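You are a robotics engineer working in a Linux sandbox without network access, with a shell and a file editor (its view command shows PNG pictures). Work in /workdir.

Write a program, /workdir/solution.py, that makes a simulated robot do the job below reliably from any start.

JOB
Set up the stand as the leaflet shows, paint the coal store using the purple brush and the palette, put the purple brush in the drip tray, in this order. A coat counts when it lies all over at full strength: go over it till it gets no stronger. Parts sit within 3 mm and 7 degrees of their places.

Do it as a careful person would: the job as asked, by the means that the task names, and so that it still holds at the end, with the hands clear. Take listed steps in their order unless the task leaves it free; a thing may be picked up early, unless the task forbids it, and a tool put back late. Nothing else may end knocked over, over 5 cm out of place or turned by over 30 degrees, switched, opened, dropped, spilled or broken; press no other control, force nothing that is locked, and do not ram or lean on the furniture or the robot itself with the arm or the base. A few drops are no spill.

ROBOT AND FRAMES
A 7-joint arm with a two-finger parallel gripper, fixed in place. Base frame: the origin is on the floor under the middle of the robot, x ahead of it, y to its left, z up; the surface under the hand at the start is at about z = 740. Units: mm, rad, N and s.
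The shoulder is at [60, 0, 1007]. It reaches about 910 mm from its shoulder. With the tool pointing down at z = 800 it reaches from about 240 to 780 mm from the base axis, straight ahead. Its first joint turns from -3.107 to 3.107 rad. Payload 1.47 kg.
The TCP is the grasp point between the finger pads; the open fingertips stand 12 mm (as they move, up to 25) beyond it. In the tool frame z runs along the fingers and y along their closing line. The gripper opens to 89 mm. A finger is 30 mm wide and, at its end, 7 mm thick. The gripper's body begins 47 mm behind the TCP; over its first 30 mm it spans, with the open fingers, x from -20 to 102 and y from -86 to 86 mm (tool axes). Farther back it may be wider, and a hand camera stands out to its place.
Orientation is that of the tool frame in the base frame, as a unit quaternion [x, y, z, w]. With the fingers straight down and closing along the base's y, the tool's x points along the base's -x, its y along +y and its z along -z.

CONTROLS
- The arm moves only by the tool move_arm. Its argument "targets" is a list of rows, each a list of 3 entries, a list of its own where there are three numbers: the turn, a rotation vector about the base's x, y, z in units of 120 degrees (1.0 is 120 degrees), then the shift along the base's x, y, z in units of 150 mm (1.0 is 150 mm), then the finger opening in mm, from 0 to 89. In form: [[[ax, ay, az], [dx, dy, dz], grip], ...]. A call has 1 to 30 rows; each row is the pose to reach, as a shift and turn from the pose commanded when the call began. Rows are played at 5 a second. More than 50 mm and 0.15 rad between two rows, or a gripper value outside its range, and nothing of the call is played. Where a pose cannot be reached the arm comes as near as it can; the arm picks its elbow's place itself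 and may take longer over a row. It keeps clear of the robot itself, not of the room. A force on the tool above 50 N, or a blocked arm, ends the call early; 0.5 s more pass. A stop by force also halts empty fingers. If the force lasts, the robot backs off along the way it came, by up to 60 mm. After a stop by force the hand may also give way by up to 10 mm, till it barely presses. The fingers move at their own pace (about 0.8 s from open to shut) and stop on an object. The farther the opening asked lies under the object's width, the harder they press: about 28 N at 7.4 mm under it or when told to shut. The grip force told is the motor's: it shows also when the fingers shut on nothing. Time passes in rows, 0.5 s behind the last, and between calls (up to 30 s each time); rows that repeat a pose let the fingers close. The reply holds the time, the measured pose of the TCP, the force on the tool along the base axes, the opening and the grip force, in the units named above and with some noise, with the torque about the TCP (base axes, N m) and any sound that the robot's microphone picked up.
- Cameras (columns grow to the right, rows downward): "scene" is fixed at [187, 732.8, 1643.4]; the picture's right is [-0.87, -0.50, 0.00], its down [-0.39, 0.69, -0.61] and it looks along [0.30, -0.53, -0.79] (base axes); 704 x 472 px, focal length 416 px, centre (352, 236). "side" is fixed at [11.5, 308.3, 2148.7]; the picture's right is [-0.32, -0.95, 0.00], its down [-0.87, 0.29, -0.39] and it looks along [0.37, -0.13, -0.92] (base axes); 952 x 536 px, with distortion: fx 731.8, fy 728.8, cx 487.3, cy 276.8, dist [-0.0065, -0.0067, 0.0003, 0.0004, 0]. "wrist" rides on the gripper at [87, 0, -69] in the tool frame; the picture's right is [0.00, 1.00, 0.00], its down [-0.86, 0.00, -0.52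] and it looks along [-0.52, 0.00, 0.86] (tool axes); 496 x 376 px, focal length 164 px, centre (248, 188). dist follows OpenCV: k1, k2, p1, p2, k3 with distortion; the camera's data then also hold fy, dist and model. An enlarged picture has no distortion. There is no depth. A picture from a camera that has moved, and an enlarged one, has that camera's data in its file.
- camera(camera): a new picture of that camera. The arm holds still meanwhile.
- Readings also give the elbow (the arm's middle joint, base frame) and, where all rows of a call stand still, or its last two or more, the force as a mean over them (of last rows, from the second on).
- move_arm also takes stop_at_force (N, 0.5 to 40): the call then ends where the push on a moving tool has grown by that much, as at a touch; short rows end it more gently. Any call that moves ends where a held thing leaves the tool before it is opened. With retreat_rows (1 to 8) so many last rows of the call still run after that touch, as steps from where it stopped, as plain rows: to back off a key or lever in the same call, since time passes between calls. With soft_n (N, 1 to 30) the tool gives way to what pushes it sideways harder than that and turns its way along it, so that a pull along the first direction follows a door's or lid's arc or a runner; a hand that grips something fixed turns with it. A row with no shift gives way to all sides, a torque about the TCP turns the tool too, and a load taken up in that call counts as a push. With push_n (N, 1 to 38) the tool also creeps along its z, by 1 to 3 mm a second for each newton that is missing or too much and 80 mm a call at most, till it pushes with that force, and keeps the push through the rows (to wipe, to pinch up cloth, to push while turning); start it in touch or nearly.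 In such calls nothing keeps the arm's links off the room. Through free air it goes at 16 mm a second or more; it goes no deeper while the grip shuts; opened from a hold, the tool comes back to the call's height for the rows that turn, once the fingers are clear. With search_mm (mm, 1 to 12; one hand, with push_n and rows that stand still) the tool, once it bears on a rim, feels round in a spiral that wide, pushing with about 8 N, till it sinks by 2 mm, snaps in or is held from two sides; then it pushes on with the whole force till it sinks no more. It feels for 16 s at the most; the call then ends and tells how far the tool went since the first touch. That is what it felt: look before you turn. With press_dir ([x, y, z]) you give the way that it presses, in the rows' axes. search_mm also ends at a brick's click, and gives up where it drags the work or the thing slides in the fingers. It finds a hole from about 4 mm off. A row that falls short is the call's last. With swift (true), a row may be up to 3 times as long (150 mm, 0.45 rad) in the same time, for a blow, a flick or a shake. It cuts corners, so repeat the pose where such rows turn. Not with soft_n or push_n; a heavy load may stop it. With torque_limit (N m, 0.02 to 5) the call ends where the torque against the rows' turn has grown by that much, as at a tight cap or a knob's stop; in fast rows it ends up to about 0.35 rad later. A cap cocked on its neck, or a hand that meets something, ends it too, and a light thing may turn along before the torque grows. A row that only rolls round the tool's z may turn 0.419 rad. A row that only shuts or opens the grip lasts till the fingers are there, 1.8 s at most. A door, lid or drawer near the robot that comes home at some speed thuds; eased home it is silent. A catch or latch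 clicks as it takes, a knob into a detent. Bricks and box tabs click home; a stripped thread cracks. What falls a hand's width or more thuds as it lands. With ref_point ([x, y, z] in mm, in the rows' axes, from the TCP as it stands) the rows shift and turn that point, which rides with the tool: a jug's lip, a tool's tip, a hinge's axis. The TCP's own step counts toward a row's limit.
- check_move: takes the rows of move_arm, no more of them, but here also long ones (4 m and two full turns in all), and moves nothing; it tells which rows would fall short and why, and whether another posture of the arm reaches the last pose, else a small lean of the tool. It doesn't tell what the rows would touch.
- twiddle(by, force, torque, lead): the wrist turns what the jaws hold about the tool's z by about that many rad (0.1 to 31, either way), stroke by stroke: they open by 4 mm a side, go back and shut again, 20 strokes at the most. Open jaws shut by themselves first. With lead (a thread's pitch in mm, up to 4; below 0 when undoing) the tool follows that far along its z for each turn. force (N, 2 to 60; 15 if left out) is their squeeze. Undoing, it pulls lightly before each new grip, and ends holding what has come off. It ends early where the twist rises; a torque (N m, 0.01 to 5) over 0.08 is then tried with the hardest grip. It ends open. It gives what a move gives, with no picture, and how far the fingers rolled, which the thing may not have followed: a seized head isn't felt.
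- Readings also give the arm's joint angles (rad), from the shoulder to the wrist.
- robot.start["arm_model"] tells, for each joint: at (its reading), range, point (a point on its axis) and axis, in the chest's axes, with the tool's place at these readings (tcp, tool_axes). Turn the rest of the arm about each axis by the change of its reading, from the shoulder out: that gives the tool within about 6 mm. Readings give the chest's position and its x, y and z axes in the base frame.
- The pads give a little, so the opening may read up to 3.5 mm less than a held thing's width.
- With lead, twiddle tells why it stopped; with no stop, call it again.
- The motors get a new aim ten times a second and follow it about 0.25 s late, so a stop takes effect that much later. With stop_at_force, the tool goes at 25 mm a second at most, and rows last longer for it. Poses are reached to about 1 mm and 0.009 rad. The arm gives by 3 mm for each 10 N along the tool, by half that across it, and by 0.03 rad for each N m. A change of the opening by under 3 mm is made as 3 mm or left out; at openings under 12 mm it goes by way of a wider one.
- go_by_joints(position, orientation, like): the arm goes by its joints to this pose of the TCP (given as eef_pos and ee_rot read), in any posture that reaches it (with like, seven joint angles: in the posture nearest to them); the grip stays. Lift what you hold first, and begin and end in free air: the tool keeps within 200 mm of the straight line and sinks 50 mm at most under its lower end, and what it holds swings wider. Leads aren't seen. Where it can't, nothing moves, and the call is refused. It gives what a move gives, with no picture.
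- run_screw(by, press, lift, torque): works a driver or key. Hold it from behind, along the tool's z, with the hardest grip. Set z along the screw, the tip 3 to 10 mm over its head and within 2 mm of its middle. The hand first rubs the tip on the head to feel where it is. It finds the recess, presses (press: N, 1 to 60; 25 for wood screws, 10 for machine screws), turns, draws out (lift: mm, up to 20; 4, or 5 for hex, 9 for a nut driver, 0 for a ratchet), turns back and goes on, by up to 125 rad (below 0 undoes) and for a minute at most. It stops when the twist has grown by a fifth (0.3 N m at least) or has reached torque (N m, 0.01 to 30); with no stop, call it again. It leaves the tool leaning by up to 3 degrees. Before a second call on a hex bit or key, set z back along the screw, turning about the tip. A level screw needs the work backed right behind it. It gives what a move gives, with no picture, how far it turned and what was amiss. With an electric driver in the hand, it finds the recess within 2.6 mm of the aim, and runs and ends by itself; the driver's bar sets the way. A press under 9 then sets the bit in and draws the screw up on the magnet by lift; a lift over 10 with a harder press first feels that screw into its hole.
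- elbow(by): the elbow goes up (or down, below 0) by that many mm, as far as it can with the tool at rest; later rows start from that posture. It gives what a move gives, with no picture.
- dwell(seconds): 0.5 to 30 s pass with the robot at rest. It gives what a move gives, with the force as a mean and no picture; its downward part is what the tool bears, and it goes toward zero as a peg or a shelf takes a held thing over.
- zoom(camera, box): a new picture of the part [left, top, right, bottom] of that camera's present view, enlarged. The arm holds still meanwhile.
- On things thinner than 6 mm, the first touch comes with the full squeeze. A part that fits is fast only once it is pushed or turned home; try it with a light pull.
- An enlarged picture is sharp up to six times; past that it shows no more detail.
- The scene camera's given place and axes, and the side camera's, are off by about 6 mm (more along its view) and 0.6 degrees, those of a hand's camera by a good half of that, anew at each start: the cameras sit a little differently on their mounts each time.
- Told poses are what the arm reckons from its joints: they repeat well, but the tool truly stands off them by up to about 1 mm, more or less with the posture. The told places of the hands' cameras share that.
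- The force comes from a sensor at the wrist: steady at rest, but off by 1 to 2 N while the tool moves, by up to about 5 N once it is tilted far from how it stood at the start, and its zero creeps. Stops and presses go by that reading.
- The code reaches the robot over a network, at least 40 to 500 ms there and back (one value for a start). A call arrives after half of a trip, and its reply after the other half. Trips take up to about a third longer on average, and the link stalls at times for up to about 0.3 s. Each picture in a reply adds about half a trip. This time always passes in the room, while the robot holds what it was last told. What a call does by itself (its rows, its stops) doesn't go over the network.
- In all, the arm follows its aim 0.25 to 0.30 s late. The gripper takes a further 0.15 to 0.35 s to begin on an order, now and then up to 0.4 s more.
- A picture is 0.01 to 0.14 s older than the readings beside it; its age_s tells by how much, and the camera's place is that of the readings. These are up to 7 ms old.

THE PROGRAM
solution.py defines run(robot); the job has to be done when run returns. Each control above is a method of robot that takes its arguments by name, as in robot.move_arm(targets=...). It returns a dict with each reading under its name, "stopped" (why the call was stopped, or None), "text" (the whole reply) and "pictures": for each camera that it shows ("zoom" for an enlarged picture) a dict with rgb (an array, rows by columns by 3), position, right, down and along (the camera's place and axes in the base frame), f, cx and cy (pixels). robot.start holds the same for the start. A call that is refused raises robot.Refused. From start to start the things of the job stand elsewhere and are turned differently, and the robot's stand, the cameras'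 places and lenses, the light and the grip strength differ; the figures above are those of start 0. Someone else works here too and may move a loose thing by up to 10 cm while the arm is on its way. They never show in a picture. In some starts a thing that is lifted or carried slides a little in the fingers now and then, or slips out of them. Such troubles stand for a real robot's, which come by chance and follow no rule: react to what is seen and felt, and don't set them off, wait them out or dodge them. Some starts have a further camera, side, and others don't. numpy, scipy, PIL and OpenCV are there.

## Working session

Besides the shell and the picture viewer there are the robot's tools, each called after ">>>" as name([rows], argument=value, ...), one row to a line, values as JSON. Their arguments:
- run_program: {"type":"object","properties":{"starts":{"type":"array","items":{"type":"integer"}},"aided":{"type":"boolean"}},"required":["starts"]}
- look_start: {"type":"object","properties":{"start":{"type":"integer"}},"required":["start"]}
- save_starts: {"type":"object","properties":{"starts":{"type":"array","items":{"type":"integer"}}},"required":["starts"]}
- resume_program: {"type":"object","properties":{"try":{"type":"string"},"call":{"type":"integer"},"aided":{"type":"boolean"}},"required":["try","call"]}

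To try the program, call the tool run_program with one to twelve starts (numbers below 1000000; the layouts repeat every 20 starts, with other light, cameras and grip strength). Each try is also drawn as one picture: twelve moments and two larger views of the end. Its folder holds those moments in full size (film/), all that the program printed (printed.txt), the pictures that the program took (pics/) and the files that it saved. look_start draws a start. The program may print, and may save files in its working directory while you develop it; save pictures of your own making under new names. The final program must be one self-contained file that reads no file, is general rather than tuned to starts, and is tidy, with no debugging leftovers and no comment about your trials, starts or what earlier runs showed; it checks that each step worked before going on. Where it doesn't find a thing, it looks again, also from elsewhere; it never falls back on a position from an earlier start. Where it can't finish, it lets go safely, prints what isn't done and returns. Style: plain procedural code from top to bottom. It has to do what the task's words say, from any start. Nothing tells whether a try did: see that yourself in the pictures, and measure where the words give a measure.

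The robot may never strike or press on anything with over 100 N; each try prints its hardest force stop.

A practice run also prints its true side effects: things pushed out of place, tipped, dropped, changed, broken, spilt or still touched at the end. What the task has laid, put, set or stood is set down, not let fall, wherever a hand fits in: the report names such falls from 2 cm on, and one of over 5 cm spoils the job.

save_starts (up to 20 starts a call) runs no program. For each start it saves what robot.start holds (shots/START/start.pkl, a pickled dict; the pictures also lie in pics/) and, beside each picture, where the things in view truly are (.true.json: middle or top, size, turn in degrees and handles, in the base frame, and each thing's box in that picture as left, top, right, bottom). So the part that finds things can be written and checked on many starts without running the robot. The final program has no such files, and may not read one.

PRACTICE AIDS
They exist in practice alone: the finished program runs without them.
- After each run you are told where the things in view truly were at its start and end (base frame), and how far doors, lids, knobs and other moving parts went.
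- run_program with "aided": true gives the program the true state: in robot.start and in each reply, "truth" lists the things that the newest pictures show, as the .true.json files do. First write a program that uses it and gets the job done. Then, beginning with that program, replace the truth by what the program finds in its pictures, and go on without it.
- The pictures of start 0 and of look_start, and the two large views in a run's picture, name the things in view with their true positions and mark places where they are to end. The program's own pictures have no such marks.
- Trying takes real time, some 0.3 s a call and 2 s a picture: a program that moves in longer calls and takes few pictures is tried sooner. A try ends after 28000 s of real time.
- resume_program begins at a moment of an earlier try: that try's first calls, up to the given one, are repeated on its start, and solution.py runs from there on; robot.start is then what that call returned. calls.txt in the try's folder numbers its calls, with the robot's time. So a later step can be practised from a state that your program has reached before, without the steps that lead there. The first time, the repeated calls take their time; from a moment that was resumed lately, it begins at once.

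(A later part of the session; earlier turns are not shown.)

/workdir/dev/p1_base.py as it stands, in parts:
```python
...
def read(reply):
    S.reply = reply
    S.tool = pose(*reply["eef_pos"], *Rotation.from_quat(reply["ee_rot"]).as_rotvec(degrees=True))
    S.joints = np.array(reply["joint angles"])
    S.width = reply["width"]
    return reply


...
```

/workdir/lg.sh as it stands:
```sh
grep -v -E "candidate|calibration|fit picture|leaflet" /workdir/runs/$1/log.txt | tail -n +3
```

View /workdir/pics/leafA.png

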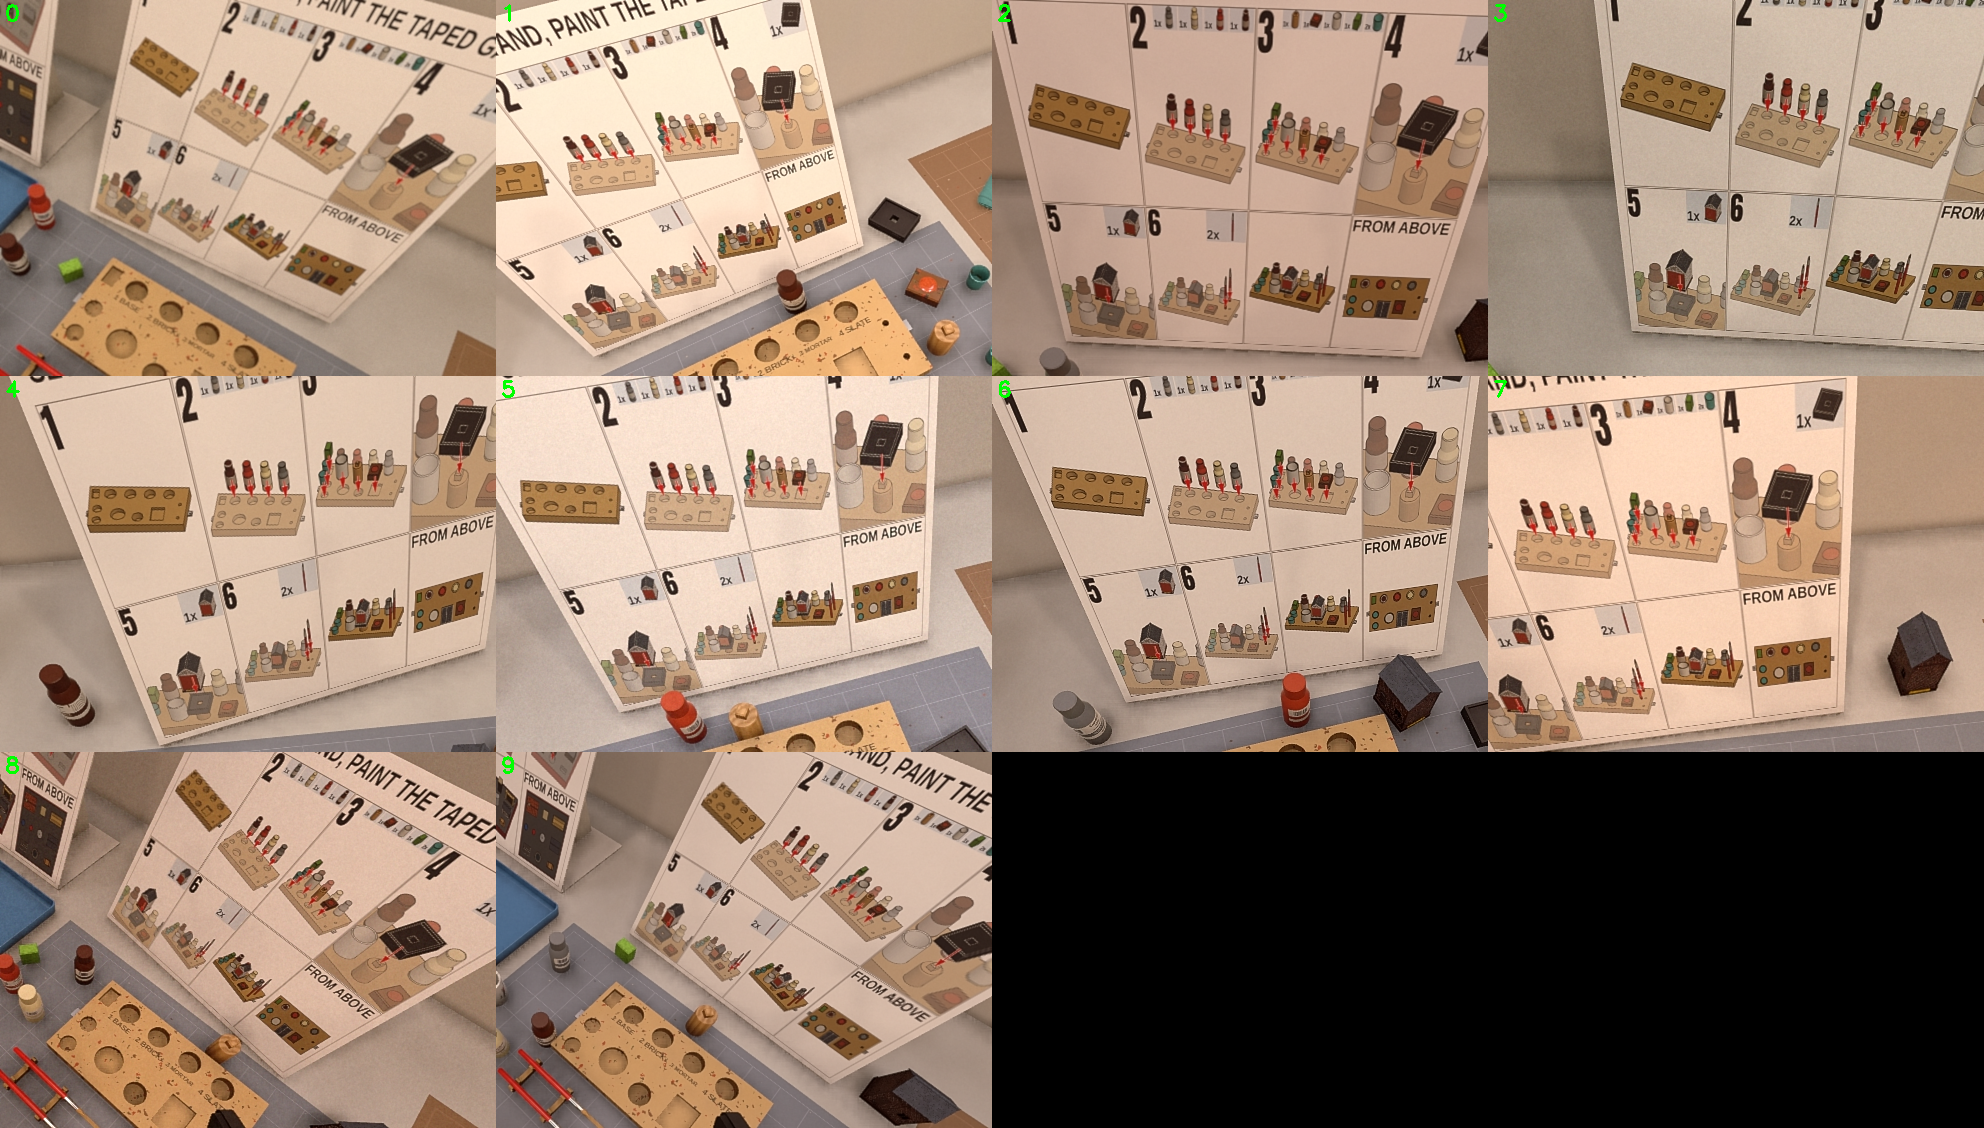

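View /workdir/pics/leafB.png

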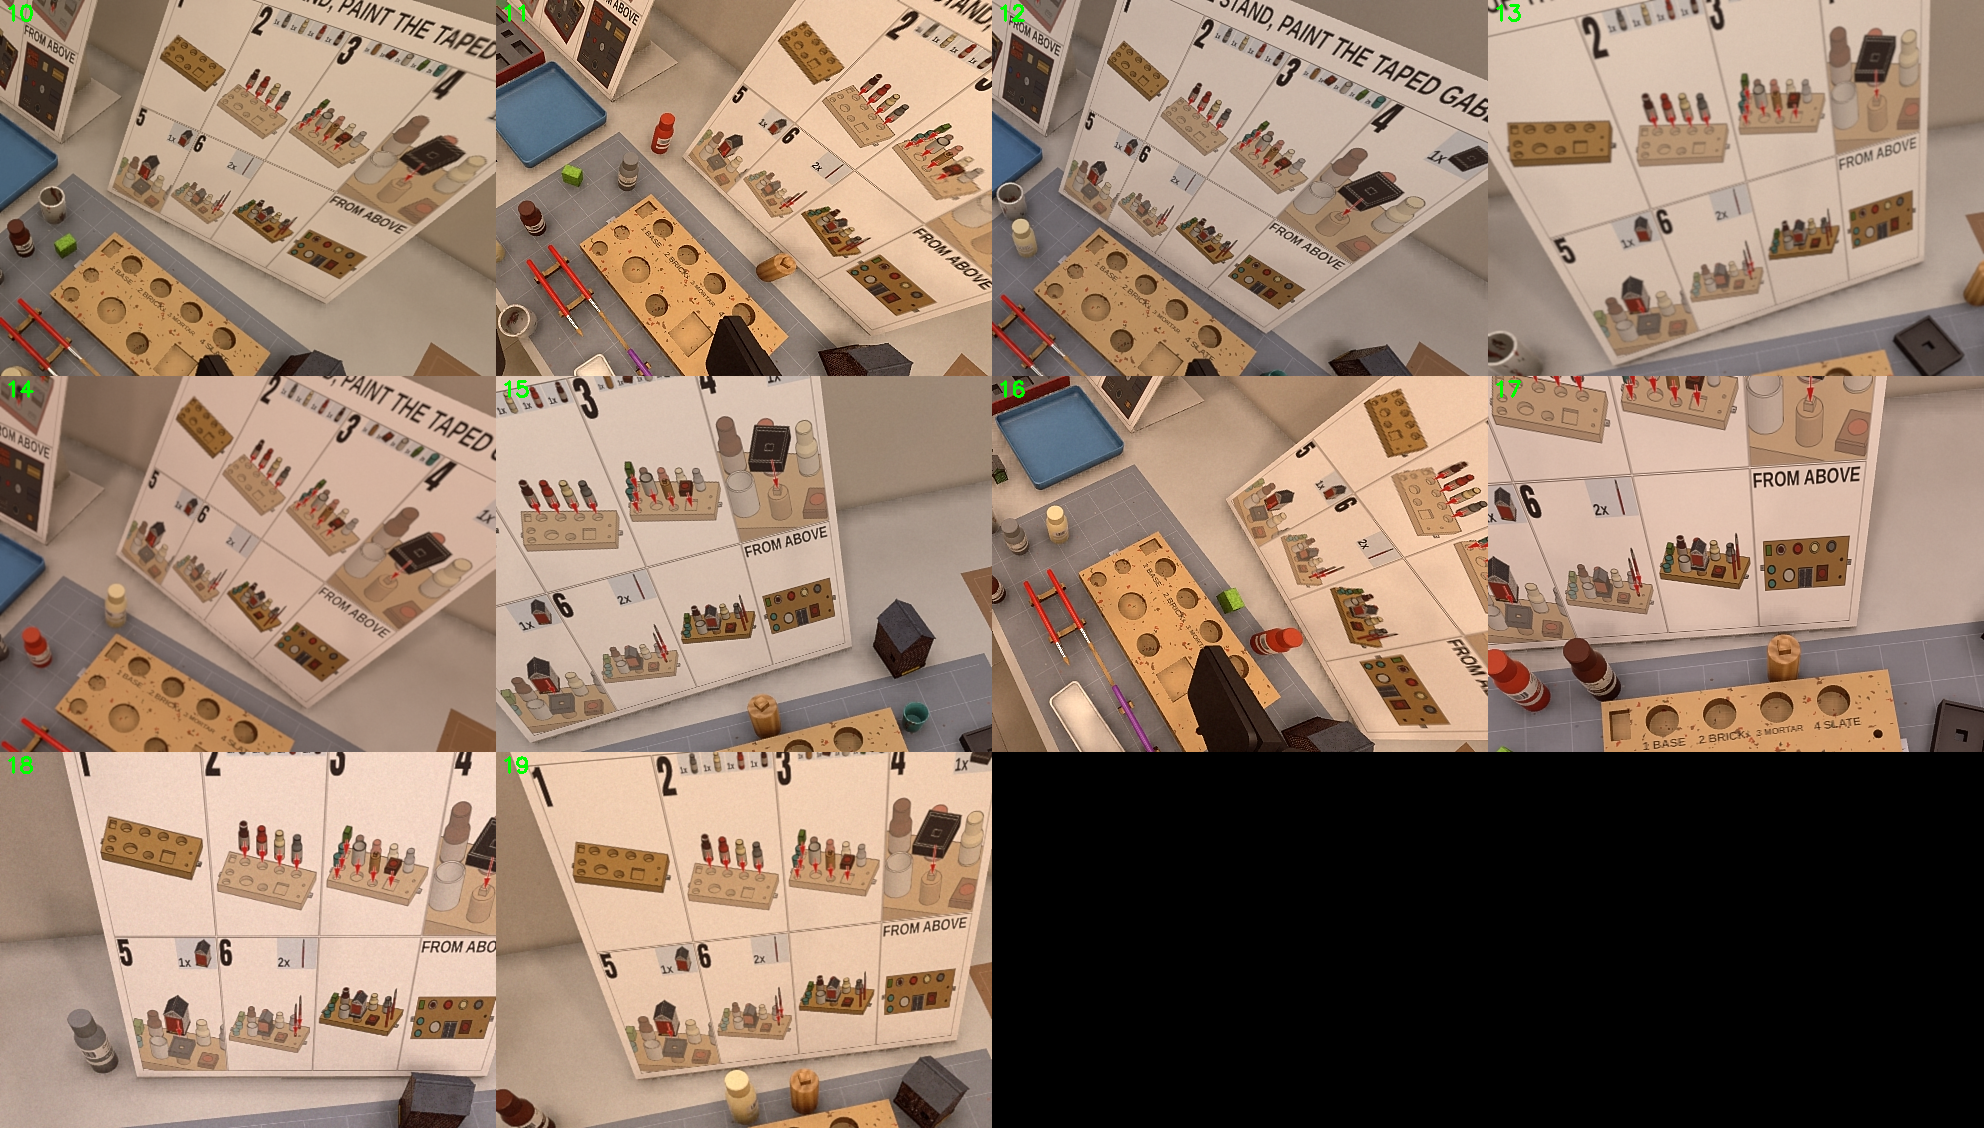

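```bash
cd /workdir && sh lg.sh 049_start42 | grep -v -E "lag|neighbour|pressed|free" | awk -F'[][]' '$2>540 && $2<720' | cut -c1-200; grep -h "tape?" runs/04[59]_*/log.txt | awk '{print $0}' | sed 's/.*tape? //' | tr -d '[]' | awk '{print $3}' | sort -n | tr '\n' ' '
```

```text
[543.7] travel 26 rows, height 96.2 joints [ 0.73  0.1   0.07  2.26 -0.01  0.78  1.6 ] planned [0.8  0.11 0.   2.25 0.   0.79 1.59]
[543.7] hold [0.82 0.71 0.71 0.37 0.09 0.08 0.06 0.06 0.71 0.01] 0
[543.7]    moved [-0.13  0.03 -0.03] [ 0.02 -0.1  -0.01] 68.0
[543.7] base here 0.76 [-0.23  0.41 -0.13] [-0.  -0.  -0.2]
[553.8] seating [0. 0. 0.] [-0.07 -0.08  0.09] [ 0.01 -0.07 -0.09]
[553.8]       AT model cradle [ -0.44 -43.9   59.95] tilt 0 hand [  0.06 -44.11  73.45]
[557.4] seated 0.9 [-0.04 -0.13 -0.29] [-0.01  0.18 -0.21] or 0.91 [-0.1  -0.13 -0.36] [ 0.01  0.26 -0.21]
[559.3]       TRUTH model cradle [ -0.44 -43.9   59.95] yaw -0.03 tilt 0 foot [793.0, 807.0]
[559.3] CHECKPOINT 281 0
[566.1] travel 22 rows, height 118.6 joints [ 0.42  0.84  0.21  1.16 -0.51  1.31 -1.09] planned [ 0.56  0.83 -0.02  1.17 -0.34  1.26 -1.17]
[566.1] confirm coal store 0.75 [ 0.49 -0.06 -0.17] [ 0.    0.   -0.08]
[566.1] tape? [-1.62  0.28 -1.04]
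[566.1] plan coal store 2.45 tilt 15.0 at [ 0. -0. 45.] width 60 74 place [  0. -44.  63.] -0.0
[575.1] travel 16 rows, height 114.4 joints [ 0.24  1.01  0.23  0.94 -0.06  0.99 -0.56] planned [ 0.35  0.99  0.01  0.95  0.16  0.98 -0.65]
[575.1] confirm coal store 0.81 [ 0.25 -0.03 -0.05] [0.   0.   0.03]
[577.6] confirm coal store 0.87 [-0.03 -0.12  0.01] [ 0.    0.   -0.01]
[583.5] gripped 59.2 27.3 [0.4, -0.4, -0.1]
[594.2] travel 31 rows, height 135.3 joints [ 0.21  0.09  0.49  2.2   0.27  0.9  -1.83] planned [ 0.69  0.08  0.    2.2   0.32  0.92 -1.87]
[594.2] hold [0.76 0.66 0.66 0.25 0.21 0.16 0.16 0.17 0.66 0.31] 0
[594.2]    moved [-0.16  0.1  -0.37] [-0.04  0.    0.1 ] 59.2
[594.2] base here 0.99 [-0.27  0.35 -0.07] [ 0.   -0.   -0.02]
[604.1] seating [0. 0. 0.] [ 0.07 -0.51  0.98] [-0.21  0.08  0.08]
[604.1]       AT coal store [ -0.44 -43.9   96.95] tilt 0 hand [  0.13 -44.04 107.15]
[608.1] seated 0.77 [ 0.11 -0.14  0.39] [ 0.03 -0.24 -0.12] or 0.69 [-1.7   0.07  0.73] [0.26 1.46 0.06]
[610.1]       TRUTH coal store [ -0.44 -43.9   96.95] yaw -0.03 tilt 0 foot [803.0, 871.0]
[616.4] travel 13 rows, height 181.23 joints [ 0.24 -0.39  0.59  2.73 -0.17  0.58 -1.92] planned [ 0.79 -0.32  0.02  2.71 -0.51  0.65 -1.67]
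[616.4] tape? [-1.41  0.26 -0.62]
[616.4] TROUBLE the taped gable is not at the front
[627.1] CHECKPOINT 314 1
[633.6] travel 18 rows, height 337.0 joints [ 0.99 -0.47 -0.34  2.68 -0.63  0.79 -1.78] planned [ 0.62 -0.45  0.02  2.7  -0.41  0.71 -1.95]
[633.6] confirm coal store 0.75 [-0.7  -0.23  0.2 ] [-0.   -0.    0.01]
[633.6] tape? [-1.33  0.22 -1.29]
[633.6] plan coal store 1.0 tilt -0.0 at [-0.  0. 45.] width 60 74 place [  0. -44.  63.] -0.0
[639.1] travel 6 rows, height 176.4 joints [ 1.12  0.02 -0.31  2.2   0.01  0.92 -1.57] planned [ 0.8   0.02  0.    2.2   0.    0.92 -1.56]
[639.1] confirm coal store 0.81 [ 0.47  0.17 -0.07] [-0.    0.    0.25]
[642.1] confirm coal store 0.74 [ 0.45  0.11 -0.15] [0.   0.   0.01]
[648.2] gripped 59.2 28.2 [0.4, -0.6, 0.2]
[651.0] travel 7 rows, height 153.3 joints [ 1.09  0.06 -0.29  2.22  0.02  0.87 -1.57] planned [ 0.8   0.05  0.    2.22  0.    0.87 -1.56]
[651.0] hold [0.85 0.78 0.78 0.28 0.26 0.15 0.15 0.16 0.77 0.38] 0
[651.0]    moved [ 0.27 -0.14 -0.52] [ 0.02  0.04 -0.05] 59.2
[651.0] base here 0.92 [-0.05 -0.16 -0.03] [ 0.  -0.   0.2]
[661.0] seating [0. 0. 0.] [-0.13  0.61  0.74] [ 0.12 -0.16 -0.42]
[664.7] seated 0.85 [-0.22  0.37  0.44] [-0.15 -0.13 -0.04] or 0.69 [-3.29 -0.32  2.94] [-0.2   1.29 -0.01]
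[666.5]       TRUTH coal store [ -0.44 -43.9   96.95] yaw 0.97 tilt 0 foot [803.0, 871.0]
[670.9] travel 11 rows, height 181.9 joints [ 0.99 -0.33 -0.18  2.7  -0.6   0.68 -1.61] planned [ 0.79 -0.32  0.02  2.71 -0.51  0.65 -1.68]
[670.9] tape? [-1.31  0.22 -1.  ]
[670.9] CHECKPOINT 338 0
[670.9] plan red brush 4.67 tilt -56.0 at [-19.86   0.    73.95] width 9.5 23.5 place [130.   8.   4.] -165.0
[670.9] plan red brush 4.67 tilt -56.0 at [-19.86   0.    73.95] width 9.5 23.5 place [130.   8.   4.] -165.0
[677.8] travel 10 rows, height 136.8 joints [ 1.32 -0.21 -0.49  2.65  0.73  0.79 -2.08] planned [ 0.84 -0.18 -0.02  2.64  0.83  0.86 -2.15]
[677.8] confirm red brush 0.68 [ 0.1   3.13 -0.22] [0.38 0.03 0.  ]
[682.5] confirm red brush 0.8 [-0.03 -0.27  0.18] [-0.07 -0.02 -0.  ]
[686.7] gripped 9.7 27.8 [0.7, -1.0, -0.5]
[700.8] travel 40 rows, height 230.8 joints [ 0.34  0.92 -0.19  1.13  0.74  1.92  0.62] planned [0.21 0.91 0.03 1.14 0.62 1.85 0.69]
[700.8] hold [0.88 0.8  0.79 0.56 0.49 0.43 0.42 0.41 0.79 0.39] 0
[700.8]    moved [-0.16 -0.08 -0.16] [ 0.03 -0.02 -0.05] 9.7
[700.8] stand here 0.8 [ 0.22  0.27 -0.65]
[713.3] seating [0. 0. 0.] [-0.04 -0.15  0.41] [-0.2   0.01  0.27]
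[713.3]       AT red round brush [130.41   7.65  78.95] tilt 0 hand [149.29  12.8   76.85]
[717.0] seated 0.87 [-0.06 -0.18  0.04] [-0.12 -0.49  0.  ] or 0.64 [-1.   -0.34  4.98] [-0.34  9.27  0.  ]
[719.0]       TRUTH red round brush [130.41   7.65  78.95] yaw -151.03 tilt 0 foot [744.0, 894.0]
[719.0]       TRUTH red round brush [-107.25 -118.09   15.95] yaw 90.97 tilt 90 foot [750.0, 763.0]
[719.0] CHECKPOINT 360 0
[719.0] plan red brush 5.91 tilt 58.0 at [-19.88   0.    73.96] width 9.5 23.5 place [130. -48.   4.] 150.0
-1.93 -1.86 -1.85 -1.85 -1.82 -1.82 -1.82 -1.79 -1.72 -1.72 -1.67 -1.66 -1.64 -1.61 -1.6 -1.51 -1.45 -1.4 -1.38 -1.33 -1.29 -1.29 -1.25 -1.25 -1.24 -1.15 -1.13 -1.06 -1.05 -1.04 -1.01 -1. -1. -0.9 -0.83 -0.82 -0.82 -0.62 0.05 0.11 0.14 0.19 0.24 0.28 
```

```bash
cd /workdir && sh lg.sh 049_start47 | grep -v -E "lag" | tail -22 | cut -c1-200; grep -h "in tray" -A1 runs/04[59]_*/log.txt | tr -d '\n' | sed 's/--/\n/g; s/\[[0-9.]*\] in tray/\n/g' | grep . 
```

```text
[1206.3] travel 18 rows, height 119.1 joints [ 0.22 -0.31  0.38  2.66  0.67  0.76  1.41] planned [ 0.62 -0.29 -0.02  2.67  0.52  0.71  1.52]
[1206.3] store 0.64 [ 0.16 -0.42  0.26] [ 0.02 -0.1  -0.96]
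[1208.8]       TRUTH coal store [  0.24 -43.41  97.08] yaw -3.01 tilt 0 foot [803.0, 871.0]
[1208.8] coat 0.46 0.37 gain 0.06 
 [[0.41 0.51 0.53 0.47]
 [0.44 0.48 0.45 0.44]
 [0.43 0.49 0.46 0.46]
 [0.47 0.43 0.49 0.37]]
[1208.8] CHECKPOINT 512 0
[1208.8] easiest [1.01 1.77]
[1219.3] travel 30 rows, height 135.0 joints [ 0.38 -0.1  -0.2   2.53  0.25  0.85 -2.33] planned [ 0.18 -0.1  -0.    2.53  0.28  0.85 -2.34]
[1219.3] hold [0.85 0.75 0.74 0.69 0.5  0.41 0.3  0.24 0.75 0.63] 0
[1219.3]    moved [-0.06 -0.11  0.2 ] [-0.02  0.13  0.07] 9.7
[1219.3] confirm drip tray 0.87 [ 0.02  0.03 -0.3 ] [0.   0.   0.11]
[1219.3] easiest [1.01 1.78]
[1224.3] travel 3 rows, height 101.7 joints [ 0.39 -0.01 -0.2   2.56  0.3   0.73 -2.38] planned [ 0.19 -0.01 -0.    2.56  0.31  0.73 -2.38]
[1224.3] hold [0.83 0.73 0.75 0.69 0.51 0.48 0.29 0.22 0.75 0.6 ] 0
[1224.3]    moved [-0.08 -0.05  0.11] [-0.01  0.12  0.05] 9.7
[1229.1]       AT purple brush [ 108.4  -191.22    9.08] tilt 90 hand [ 125.73 -191.29   32.18]
[1233.3] confirm purple brush 0.89 [ 0.25  0.82 -0.68] [ 0.17 -0.23 -0.  ]
[1233.3] in tray [[-75.68   0.82   8.65]
 [ 74.32   0.38   9.25]]
 [[ 76.13  -2.04   8.53] [-73.87  -1.11   9.24]]
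 [[-75.23  -0.17   8.61] [ 74.77  -0.25   9.16]]
 [[ 75.18  -1.33   9.05] [-74.82  -1.35   9.19]]
 [[ 74.8    0.36   8.71] [-75.2   -0.45   9.36]]
 [[-74.79   1.55   8.64] [ 75.21   1.18   9.26]]
 [[ 75.73  -0.63   8.6 ] [-74.2   -4.9    9.17]]
 [[-75.25  -0.38   8.84] [ 74.75   0.39   9.2 ]]
 [[ 73.97   1.87   8.65] [-76.03   1.8    9.18]]
 [[-75.53   1.45   8.64] [ 74.47   1.27   9.28]]
 [[ 75.3   -0.46   8.77] [-74.69   0.83   9.3 ]]
 [[ 74.42  -0.23   8.66] [-75.57  -1.5    9.26]]
 [[ 74.59  -3.59   8.59] [-75.36   0.19   9.24]]
 [[ 75.56   0.74   8.78] [-74.43   0.86   9.32]]
 [[ 74.31  -0.83   9.16] [-75.69  -1.27   9.15]]
 [[-74.54   0.45   8.56] [ 75.46   0.33   9.24]]
 [[-75.68   0.82   8.65] [ 74.32   0.38   9.25]]
 [[-75.58   0.7    8.62] [ 74.41   1.25   9.26]]
 [[-74.24   1.34   8.71] [ 75.63  -4.83   9.27]]
```

```bash
cd /workdir && grep -h "tape?" runs/0[234]*/log.txt | sed 's/.*tape? //' | tr -d '[]' | awk '{print $3}' | sort -n | awk '$1>-1.0' | tr '\n' ' '; echo; ls runs/049_start47 | grep -v -E "^fit|^state|^w_"; ls runs/049_start47/film; cat runs/049_start47/printed.txt | head; tail -3 runs/049_start47/calls.txt | cut -c1-200; for d in runs/04[159]_*; do grep "TRUTH coal" $d/log.txt | tail -1 | cut -c1-100; done
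```

```text
-0.97 -0.93 -0.92 -0.9 -0.83 -0.82 -0.82 -0.8 -0.73 -0.62 -0.2 -0.13 -0.11 -0.1 -0.05 -0.01 -0. -0. 0. 0.05 0.05 0.11 0.11 0.11 0.13 0.14 0.15 0.18 0.19 0.2 0.24 0.25 0.28 0.29 0.3 0.32 0.34 0.35 0.35 0.38 0.4 0.42 
calls.txt
film
film.png
first.pkl
log.txt
pics
printed.txt
solution.py
00_0s.png
01_38s.png
02_79s.png
03_158s.png
04_223s.png
05_316s.png
06_393s.png
07_544s.png
08_752s.png
09_930s.png
10_1091s.png
11_1237s.png
522 1233.3 s move_arm
523 1233.8 s zoom
524 1237.0 s move_arm
[955.6]       TRUTH coal store [ -1.5  -42.66  97.07] yaw -1.0 tilt 0 foot [803.0, 871.0]
[1179.2]       TRUTH coal store [  0.06 -45.36  95.95] yaw -3.16 tilt 0 foot [803.0, 871.0]
[914.7]       TRUTH coal store [ -0.09 -39.81  97.69] yaw -0.83 tilt 2 foot [802.0, 873.0]
[988.0]       TRUTH coal store [ -0.85 -43.14  96.61] yaw -0.98 tilt 0 foot [803.0, 871.0]
[1025.7]       TRUTH coal store [ -0.47 -43.78  95.98] yaw -2.11 tilt 0 foot [803.0, 871.0]
[1152.0]       TRUTH coal store [ -0.76 -42.02  97.88] yaw -2.0 tilt 0 foot [803.0, 871.0]
[1333.4]       TRUTH coal store [  0.71 -44.53  96.35] yaw -2.09 tilt 0 foot [803.0, 871.0]
[1227.3]       TRUTH coal store [ -0.28 -42.94  96.6 ] yaw -0.98 tilt 0 foot [803.0, 871.0]
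[1030.7]       TRUTH coal store [ -0.79 -43.05  97.79] yaw -1.93 tilt 0 foot [803.0, 871.0]
[2913.6]       TRUTH coal store [ -0.39 -44.04  96.77] yaw -2.02 tilt 0 foot [803.0, 871.0]
[1092.6]       TRUTH coal store [ -2.11 -41.71  97.62] yaw -2.13 tilt 0 foot [803.0, 871.0]
[1239.9]       TRUTH coal store [ -0.2  -42.67  97.65] yaw -1.85 tilt 0 foot [803.0, 871.0]
[1275.7]       TRUTH coal store [ -1.03 -43.01  97.83] yaw -2.07 tilt 0 foot [803.0, 871.0]
[1176.2]       TRUTH coal store [ -1.11 -43.52  96.61] yaw -0.89 tilt 0 foot [803.0, 871.0]
[947.5]       TRUTH coal store [ -0.9  -42.79  97.35] yaw -0.99 tilt 0 foot [803.0, 871.0]
[1455.2]       TRUTH coal store [ -0.21 -42.56  96.91] yaw -1.01 tilt 0 foot [803.0, 871.0]
[1680.4]       TRUTH coal store [  0.06 -42.11  97.57] yaw -2.09 tilt 0 foot [803.0, 871.0]
[1057.8]       TRUTH coal store [  0.86 -43.32  97.14] yaw -1.98 tilt 0 foot [803.0, 871.0]
[1157.8]       TRUTH coal store [ -1.38 -43.47  96.73] yaw -1.04 tilt 0 foot [803.0, 871.0]
[1078.9]       TRUTH coal store [  0.32 -42.53  97.24] yaw -1.88 tilt 0 foot [803.0, 871.0]
[1152.5]       TRUTH coal store [ -0.44 -43.9   96.95] yaw -1.03 tilt 0 foot [803.0, 871.0]
[1096.1]       TRUTH coal store [  0.33 -43.79  96.95] yaw -0.93 tilt 0 foot [803.0, 871.0]
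[2440.8]       TRUTH coal store [ -0.56 -43.39  96.36] yaw -1.87 tilt 0 foot [803.0, 871.0]
[1125.6]       TRUTH coal store [  0.03 -43.76  96.39] yaw -1.86 tilt 0 foot [803.0, 871.0]
[1003.2]       TRUTH coal store [  0.8  -42.11  98.73] yaw -2.09 tilt 0 foot [803.0, 871.0]
[1208.8]       TRUTH coal store [  0.24 -43.41  97.08] yaw -3.01 tilt 0 foot [803.0, 871.0]
[1092.4]       TRUTH coal store [ -1.12 -43.12  97.12] yaw -2.02 tilt 0 foot [803.0, 871.0]
[1419.8]       TRUTH coal store [  0.94 -43.86  96.69] yaw -0.29 tilt 0 foot [803.0, 871.0]
```

```bash
cd /workdir && grep -E "TRUTH (coal|model cradle|.*handle)|\] store |\] coat |AT " runs/041_start22/log.txt | tail -14 | cut -c1-160; grep -h "TRUTH coal" runs/04*/log.txt | awk '{for(i=1;i<=NF;i++) if($i=="tilt") print $(i+1)}' | sort -n | uniq -c; diff <(sed -n '/painting$/,/the job$/p' runs/041_start22/solution.py) <(sed -n '/painting$/,/the job$/p' solution.py)
```

```text
[498.2]       TRUTH model cradle [  0.62 -43.35  60.69] yaw -1.83 tilt 0 foot [793.0, 807.0]
[533.9]       AT coal store [ -0.08 -44.05  97.69] tilt 0 hand [ -0.01 -43.7  108.59]
[539.0]       TRUTH coal store [ -0.08 -44.05  97.69] yaw -2.83 tilt 0 foot [803.0, 871.0]
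[579.2]       AT red round brush [130.58   9.36  79.69] tilt 0 hand [149.93  15.5   77.19]
[623.0]       AT red round brush [130.03 -46.5   79.69] tilt 0 hand [147.18 -57.62  76.59]
[672.2] store 0.58 [0.14 0.38 0.1 ] [ 0.07 -0.17  0.93]
[673.7]       TRUTH coal store [ -0.08 -44.05  97.69] yaw -2.83 tilt 0 foot [803.0, 871.0]
[794.5] store 0.59 [0.39 1.18 0.03] [ 0.09 -0.09  1.56]
[796.0]       TRUTH coal store [ -0.09 -42.64  97.69] yaw -0.83 tilt 0 foot [803.0, 871.0]
[796.0] coat 0.38 0.34 gain 0.46 
[913.3] store 0.5 [-0.33  2.24  0.72] [-0.16 -0.07  0.23]
[914.7]       TRUTH coal store [ -0.09 -39.81  97.69] yaw -0.83 tilt 2 foot [802.0, 873.0]
[914.7] coat 0.39 0.33 gain 0.05 
[933.2]       AT purple brush [  84.46 -177.45    9.69] tilt 90 hand [  99.58 -173.16   35.49]
    164 0
      7 1
      1 2
```

```bash
cd /workdir && cat > dev/t_store_seq.py <<'EOF'
import glob, re, sys
import numpy as np
for d in sorted(glob.glob('/workdir/runs/0[34]*/log.txt')):
    L = open(d).read().split('\n')
    seq = []
    for i, l in enumerate(L):
        if re.match(r'\[[\d.]+\] store ', l):
            v = [float(x) for x in re.findall(r'-?\d+\.?\d*', l)]
            t = [float(x) for x in re.findall(r'-?\d+\.?\d*', L[i + 1])] if 'TRUTH coal' in L[i + 1] else [0] * 7
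            seq.append((v[3], t[2], t[5]))
    if len(seq) > 2:
        y0 = seq[0][1]
        print(d.split('/')[-2], ' | '.join(f'{a:5.2f} {b - y0:4.1f} t{c:.0f}' for a, b, c in seq[:7]))
EOF
python3 dev/t_store_seq.py; grep -E "touch|dip|hold|moved" runs/041_start22/log.txt | awk -F'[][]' '$2>660' | cut -c1-130 | head -60
```

```text
034_start1  0.06  0.0 t0 |  0.05  0.7 t0 | -0.15  1.4 t0
035_start4  0.55  0.0 t0 |  0.31  0.0 t0 | -0.09  0.0 t0
035_start5 -0.13  0.0 t0 | -0.11  0.7 t0 | -0.05  0.7 t0
036_start6 -0.39  0.0 t0 |  1.24  1.4 t0 |  0.16  1.4 t0 | -0.17  0.7 t0
037_start10  0.22  0.0 t0 |  0.82  1.0 t0 |  0.34  1.0 t0 | -0.02  1.0 t0 |  0.21  1.0 t0
037_start11 -0.91  0.0 t0 |  1.34  1.0 t0 |  0.60  2.0 t0 |  0.22  2.0 t0
037_start12 -0.27  0.0 t0 |  0.77  1.0 t0 |  1.07  2.0 t1 | -0.88  1.0 t0
037_start2 -0.15  0.0 t0 |  0.91  0.7 t0 | -0.14  0.7 t0 | -0.05  0.7 t0
037_start8  0.23  0.0 t0 |  0.89  1.0 t0 |  0.29  1.0 t0 | -0.20  1.0 t0 | -0.36  0.0 t0 |  0.89  1.0 t1 |  0.30  1.0 t1
037_start9  0.07  0.0 t0 |  1.24  1.0 t0 |  0.19  1.0 t0 | -0.03  1.0 t0
038_start7  0.35  0.0 t0 |  0.66  1.4 t0 |  0.49  2.1 t0 |  0.02  2.1 t0 | -0.00  1.4 t0
039_start0 -0.07  0.0 t0 |  0.61  1.0 t0 | -0.02  1.0 t0 |  0.19  1.0 t0 | -0.04  1.0 t0
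039_start13  0.50  0.0 t0 |  0.19  0.7 t0 |  0.10  0.7 t0 | -0.09  0.7 t0
039_start14 -0.49  0.0 t0 |  1.09  1.0 t0 | -0.34  0.0 t0 |  0.44  0.0 t0
039_start15  0.06  0.0 t0 |  0.48  0.7 t0 |  0.14  0.0 t0
039_start17 -0.34  0.0 t0 |  0.46  0.0 t0 |  0.02  0.0 t0
039_start18  0.01  0.0 t0 |  0.52  0.7 t0 | -0.30  0.7 t0 |  0.04  0.7 t0 | -0.25  1.4 t0
039_start19  0.08  0.0 t0 |  0.96  1.4 t0 |  0.49  1.4 t0 | -0.06  1.4 t0
039_start3  0.16  0.0 t0 |  0.35  0.7 t0 |  0.23  0.7 t0 | -0.30  0.7 t0 |  0.15  0.7 t0
040_start18 -0.07  0.0 t0 |  0.54  0.7 t0 | -0.03  1.4 t0 | -0.01  1.4 t0 | -0.12  1.4 t0
041_start20  0.39  0.0 t0 |  1.10  1.0 t0 |  0.72  2.0 t0
041_start21  0.33  0.0 t0 |  0.78  1.4 t1 | -2.70 -0.7 t0 |  0.33 -0.7 t0
041_start22  0.38  0.0 t0 |  1.18  1.4 t0 |  2.24  4.2 t2
041_start23  0.17  0.0 t0 |  0.62  1.4 t0 |  0.07  1.4 t0
041_start24 -0.09  0.0 t0 |  0.17  0.0 t0 | -0.11  0.0 t0 |  0.03  0.0 t0
041_start25 -0.12  0.0 t0 |  0.94  0.7 t0 | -0.06  0.7 t0 |  0.10  0.7 t0
041_start26  0.64  0.0 t0 | -0.36 -0.7 t0 |  0.28 -0.7 t0 | -0.19  0.0 t0
041_start28 -0.01  0.0 t0 |  0.28  1.0 t0 |  0.11  1.0 t0
041_start29  0.08  0.0 t0 |  1.14  2.0 t0 |  0.66  2.0 t0 | -0.26  2.0 t0
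044_start26  0.71  0.0 t0 | -0.68 -0.7 t0 |  1.77  1.4 t1
045_start30  0.05  0.0 t0 |  0.31  0.0 t0 | -0.04  0.0 t0 |  0.05  0.0 t0 | -0.26  0.0 t0 |  0.05  0.0 t0 | -0.21  0.0 t0
045_start32 -0.26  0.0 t0 |  0.75  1.0 t0 |  0.35  1.0 t0
045_start33  0.15  0.0 t0 |  0.62  0.7 t0 |  0.11  0.7 t0 | -0.41  0.7 t0
045_start34 -0.10  0.0 t0 |  2.03  2.0 t1 |  0.92  3.0 t1 | -2.51  0.0 t0 | -0.66  0.0 t0
045_start35 -0.03  0.0 t0 | -0.53  0.0 t0 |  0.19  0.0 t0
045_start36  0.12  0.0 t0 |  0.43  1.0 t0 |  0.32  1.0 t0
045_start37  0.56  0.0 t0 |  0.14  1.0 t0 |  0.04  1.0 t0
045_start38 -0.20  0.0 t0 |  1.07  0.7 t0 |  0.55  2.1 t1 | -0.89  1.4 t0
045_start39  0.73  0.0 t0 |  0.07  0.7 t0 |  0.10  0.7 t0 |  0.20  0.7 t0
047_start27  0.87  0.0 t0 | -0.25  0.0 t0 | -0.40  0.0 t0
048_start31 -0.34  0.0 t0 |  0.82  1.0 t0 |  0.03  1.0 t0
049_start40 -0.16  0.0 t0 |  1.10  2.0 t0 |  0.03  2.0 t0 | -0.01  2.0 t0 |  0.12  2.0 t0
049_start41  0.73  0.0 t0 |  0.60  1.4 t0 | -0.25  1.4 t0 |  0.03  1.4 t0 |  0.19  1.4 t0
049_start42  0.08  0.0 t0 |  0.65  0.0 t0 | -0.35  0.7 t0 |  0.01  0.0 t0 |  0.33  0.0 t0
049_start43  0.16  0.0 t0 |  0.23  0.0 t0 | -0.24 -0.7 t0
049_start44  0.05  0.0 t0 |  0.40  0.7 t0 |  0.30  0.7 t0 | -0.13  0.7 t0 | -0.26  0.7 t0 |  0.28  0.7 t0 |  0.08  0.7 t0
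049_start45  0.49  0.0 t0 |  0.18  0.0 t0 | -0.01  0.7 t0
049_start46  0.50  0.0 t0 | -0.08  0.7 t0 |  0.05  0.7 t0 |  0.01  0.0 t0
049_start47  1.37  0.0 t0 |  0.07  0.0 t0 | -0.42  0.0 t0
049_start48 -0.28  0.0 t0 |  0.27  0.0 t0 | -0.08  0.0 t0 |  0.02  0.0 t0
049_start49  0.21  0.0 t0 |  0.89  2.0 t0 | -0.34  1.0 t0
[668.3] hold [0.87 0.8  0.81 0.56 0.38 0.79 0.6 ] 0
[668.3]    moved [-0.08 -0.14 -0.05] [-0.01  0.12  0.08] 10.0
[680.1] hold [0.88 0.79 0.79 0.41 0.33 0.78 0.61] 0
[680.1]    moved [ 0.03 -0.3  -0.09] [-0.02  0.09  0.15] 10.0
[686.1] touch [ 0.52 -0.1  18.14] [-0.3, 0.6, 0.5]
[687.1] dip [ 0.52 -0.24 18.14] [-0.3, 1.0, 0.4]
[693.8] hold [0.8  0.73 0.71 0.32 0.3  0.7  0.66] 0
[693.8]    moved [ 0.04  0.07 -0.2 ] [ 0.    0.06 -0.  ] 10.0
[709.5] hold [0.84 0.78 0.8  0.72 0.28 0.77 0.63] 0
[709.5]    moved [ 0.03 -0.27  0.4 ] [-0.02  0.18  0.19] 10.0
[716.0] touch [-0.71 -0.65 17.41] [-0.1, 0.6, 0.2]
[717.1] dip [-0.71 -0.65 17.51] [-0.2, 0.4, 0.3]
[723.1] hold [0.76 0.8  0.81 0.47 0.22 0.79 0.7 ] 0
[723.1]    moved [-0.75 -0.11  1.32] [0.02 1.38 0.19] 10.0
[739.0] hold [0.73 0.63 0.63 0.57 0.29 0.64 0.47] 0
[739.0]    moved [ 0.03 -0.17  0.1 ] [-0.01  0.06  0.07] 10.0
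[743.8] touch [ 0.64  0.56 19.2 ] [-0.1, 0.3, 0.3]
[744.9] dip [ 0.62  0.3  19.07] [-0.3, 0.4, 0.2]
[751.0] hold [0.88 0.8  0.8  0.5  0.41 0.77 0.7 ] 0
[751.0]    moved [-0.02  0.34  0.13] [ 0.04  0.14 -0.36] 10.0
[766.5] hold [0.91 0.81 0.81 0.78 0.34 0.81 0.63] 0
[766.5]    moved [-0.16  0.12 -0.  ] [ 0.02  0.09 -0.15] 10.0
[771.8] touch [-0.4  -0.34 19.39] [-0.3, 0.6, 1.0]
[772.9] dip [-0.4  -0.48 19.29] [-0.2, 0.5, 0.9]
[778.9] hold [0.91 0.82 0.82 0.57 0.37 0.81 0.69] 0
[778.9]    moved [0.09 0.22 0.01] [ 0.02  0.08 -0.15] 10.0
[802.9] hold [0.73 0.63 0.65 0.6  0.34 0.62 0.46] 0
[802.9]    moved [-0.08 -0.01  0.17] [-0.    0.06  0.03] 10.0
[808.0] touch [ 0.13 -0.2  19.4 ] [-0.4, 0.4, 0.9]
[809.0] dip [ 0.13 -0.35 19.4 ] [-0.2, 0.5, 0.7]
[814.8] hold [0.9  0.8  0.8  0.64 0.4  0.78 0.71] 0
[814.8]    moved [-0.08 -0.05  0.05] [-0.    0.11  0.02] 10.0
[830.2] hold [0.85 0.76 0.76 0.65 0.31 0.75 0.64] 0
[830.2]    moved [-0.05  0.02  0.07] [ 0.    0.06 -0.03] 10.0
[835.3] touch [ 0.06 -0.31 19.62] [-0.4, 0.4, 0.9]
[836.4] dip [ 0.06 -0.45 19.62] [-0.4, 0.6, 0.7]
[842.3] hold [0.9  0.81 0.8  0.65 0.39 0.8  0.7 ] 0
[842.3]    moved [ 0.    0.02 -0.09] [0.   0.02 0.  ] 10.0
[857.9] hold [0.86 0.75 0.75 0.73 0.3  0.76 0.64] 0
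[857.9]    moved [-0.09 -0.    0.02] [ 0.    0.05 -0.04] 10.0
[862.8] touch [ 0.07 -0.43 19.74] [-0.4, 0.4, 0.9]
[863.9] dip [-0.02 -0.64 19.81] [-0.2, 0.5, 0.8]
[869.9] hold [0.9  0.81 0.82 0.67 0.33 0.79 0.71] 0
[869.9]    moved [0.06 0.01 0.09] [-0.    0.08  0.03] 10.0
[885.7] hold [0.87 0.75 0.76 0.61 0.26 0.74 0.68] 0
[885.7]    moved [-0.   -0.06  0.03] [-0.    0.    0.02] 10.0
[890.2] touch [ 0.25 -0.09 20.06] [-0.6, 0.5, 0.6]
[891.3] dip [ 0.25 -0.23 20.06] [-0.5, 0.5, 0.6]
[897.5] hold [0.89 0.8  0.81 0.54 0.35 0.79 0.69] 0
[897.5]    moved [0.01 0.02 0.01] [-0.    0.02  0.01] 10.0
[927.0] hold [0.8  0.73 0.71 0.66 0.42 0.74 0.56] 0
[927.0]    moved [-0.1   0.15  0.27] [ 0.01  0.14 -0.12] 10.0
[929.7] hold [0.86 0.76 0.79 0.52 0.43 0.75 0.6 ] 0
[929.7]    moved [-0.06  0.05  0.16] [ 0.    0.12 -0.01] 10.0
```

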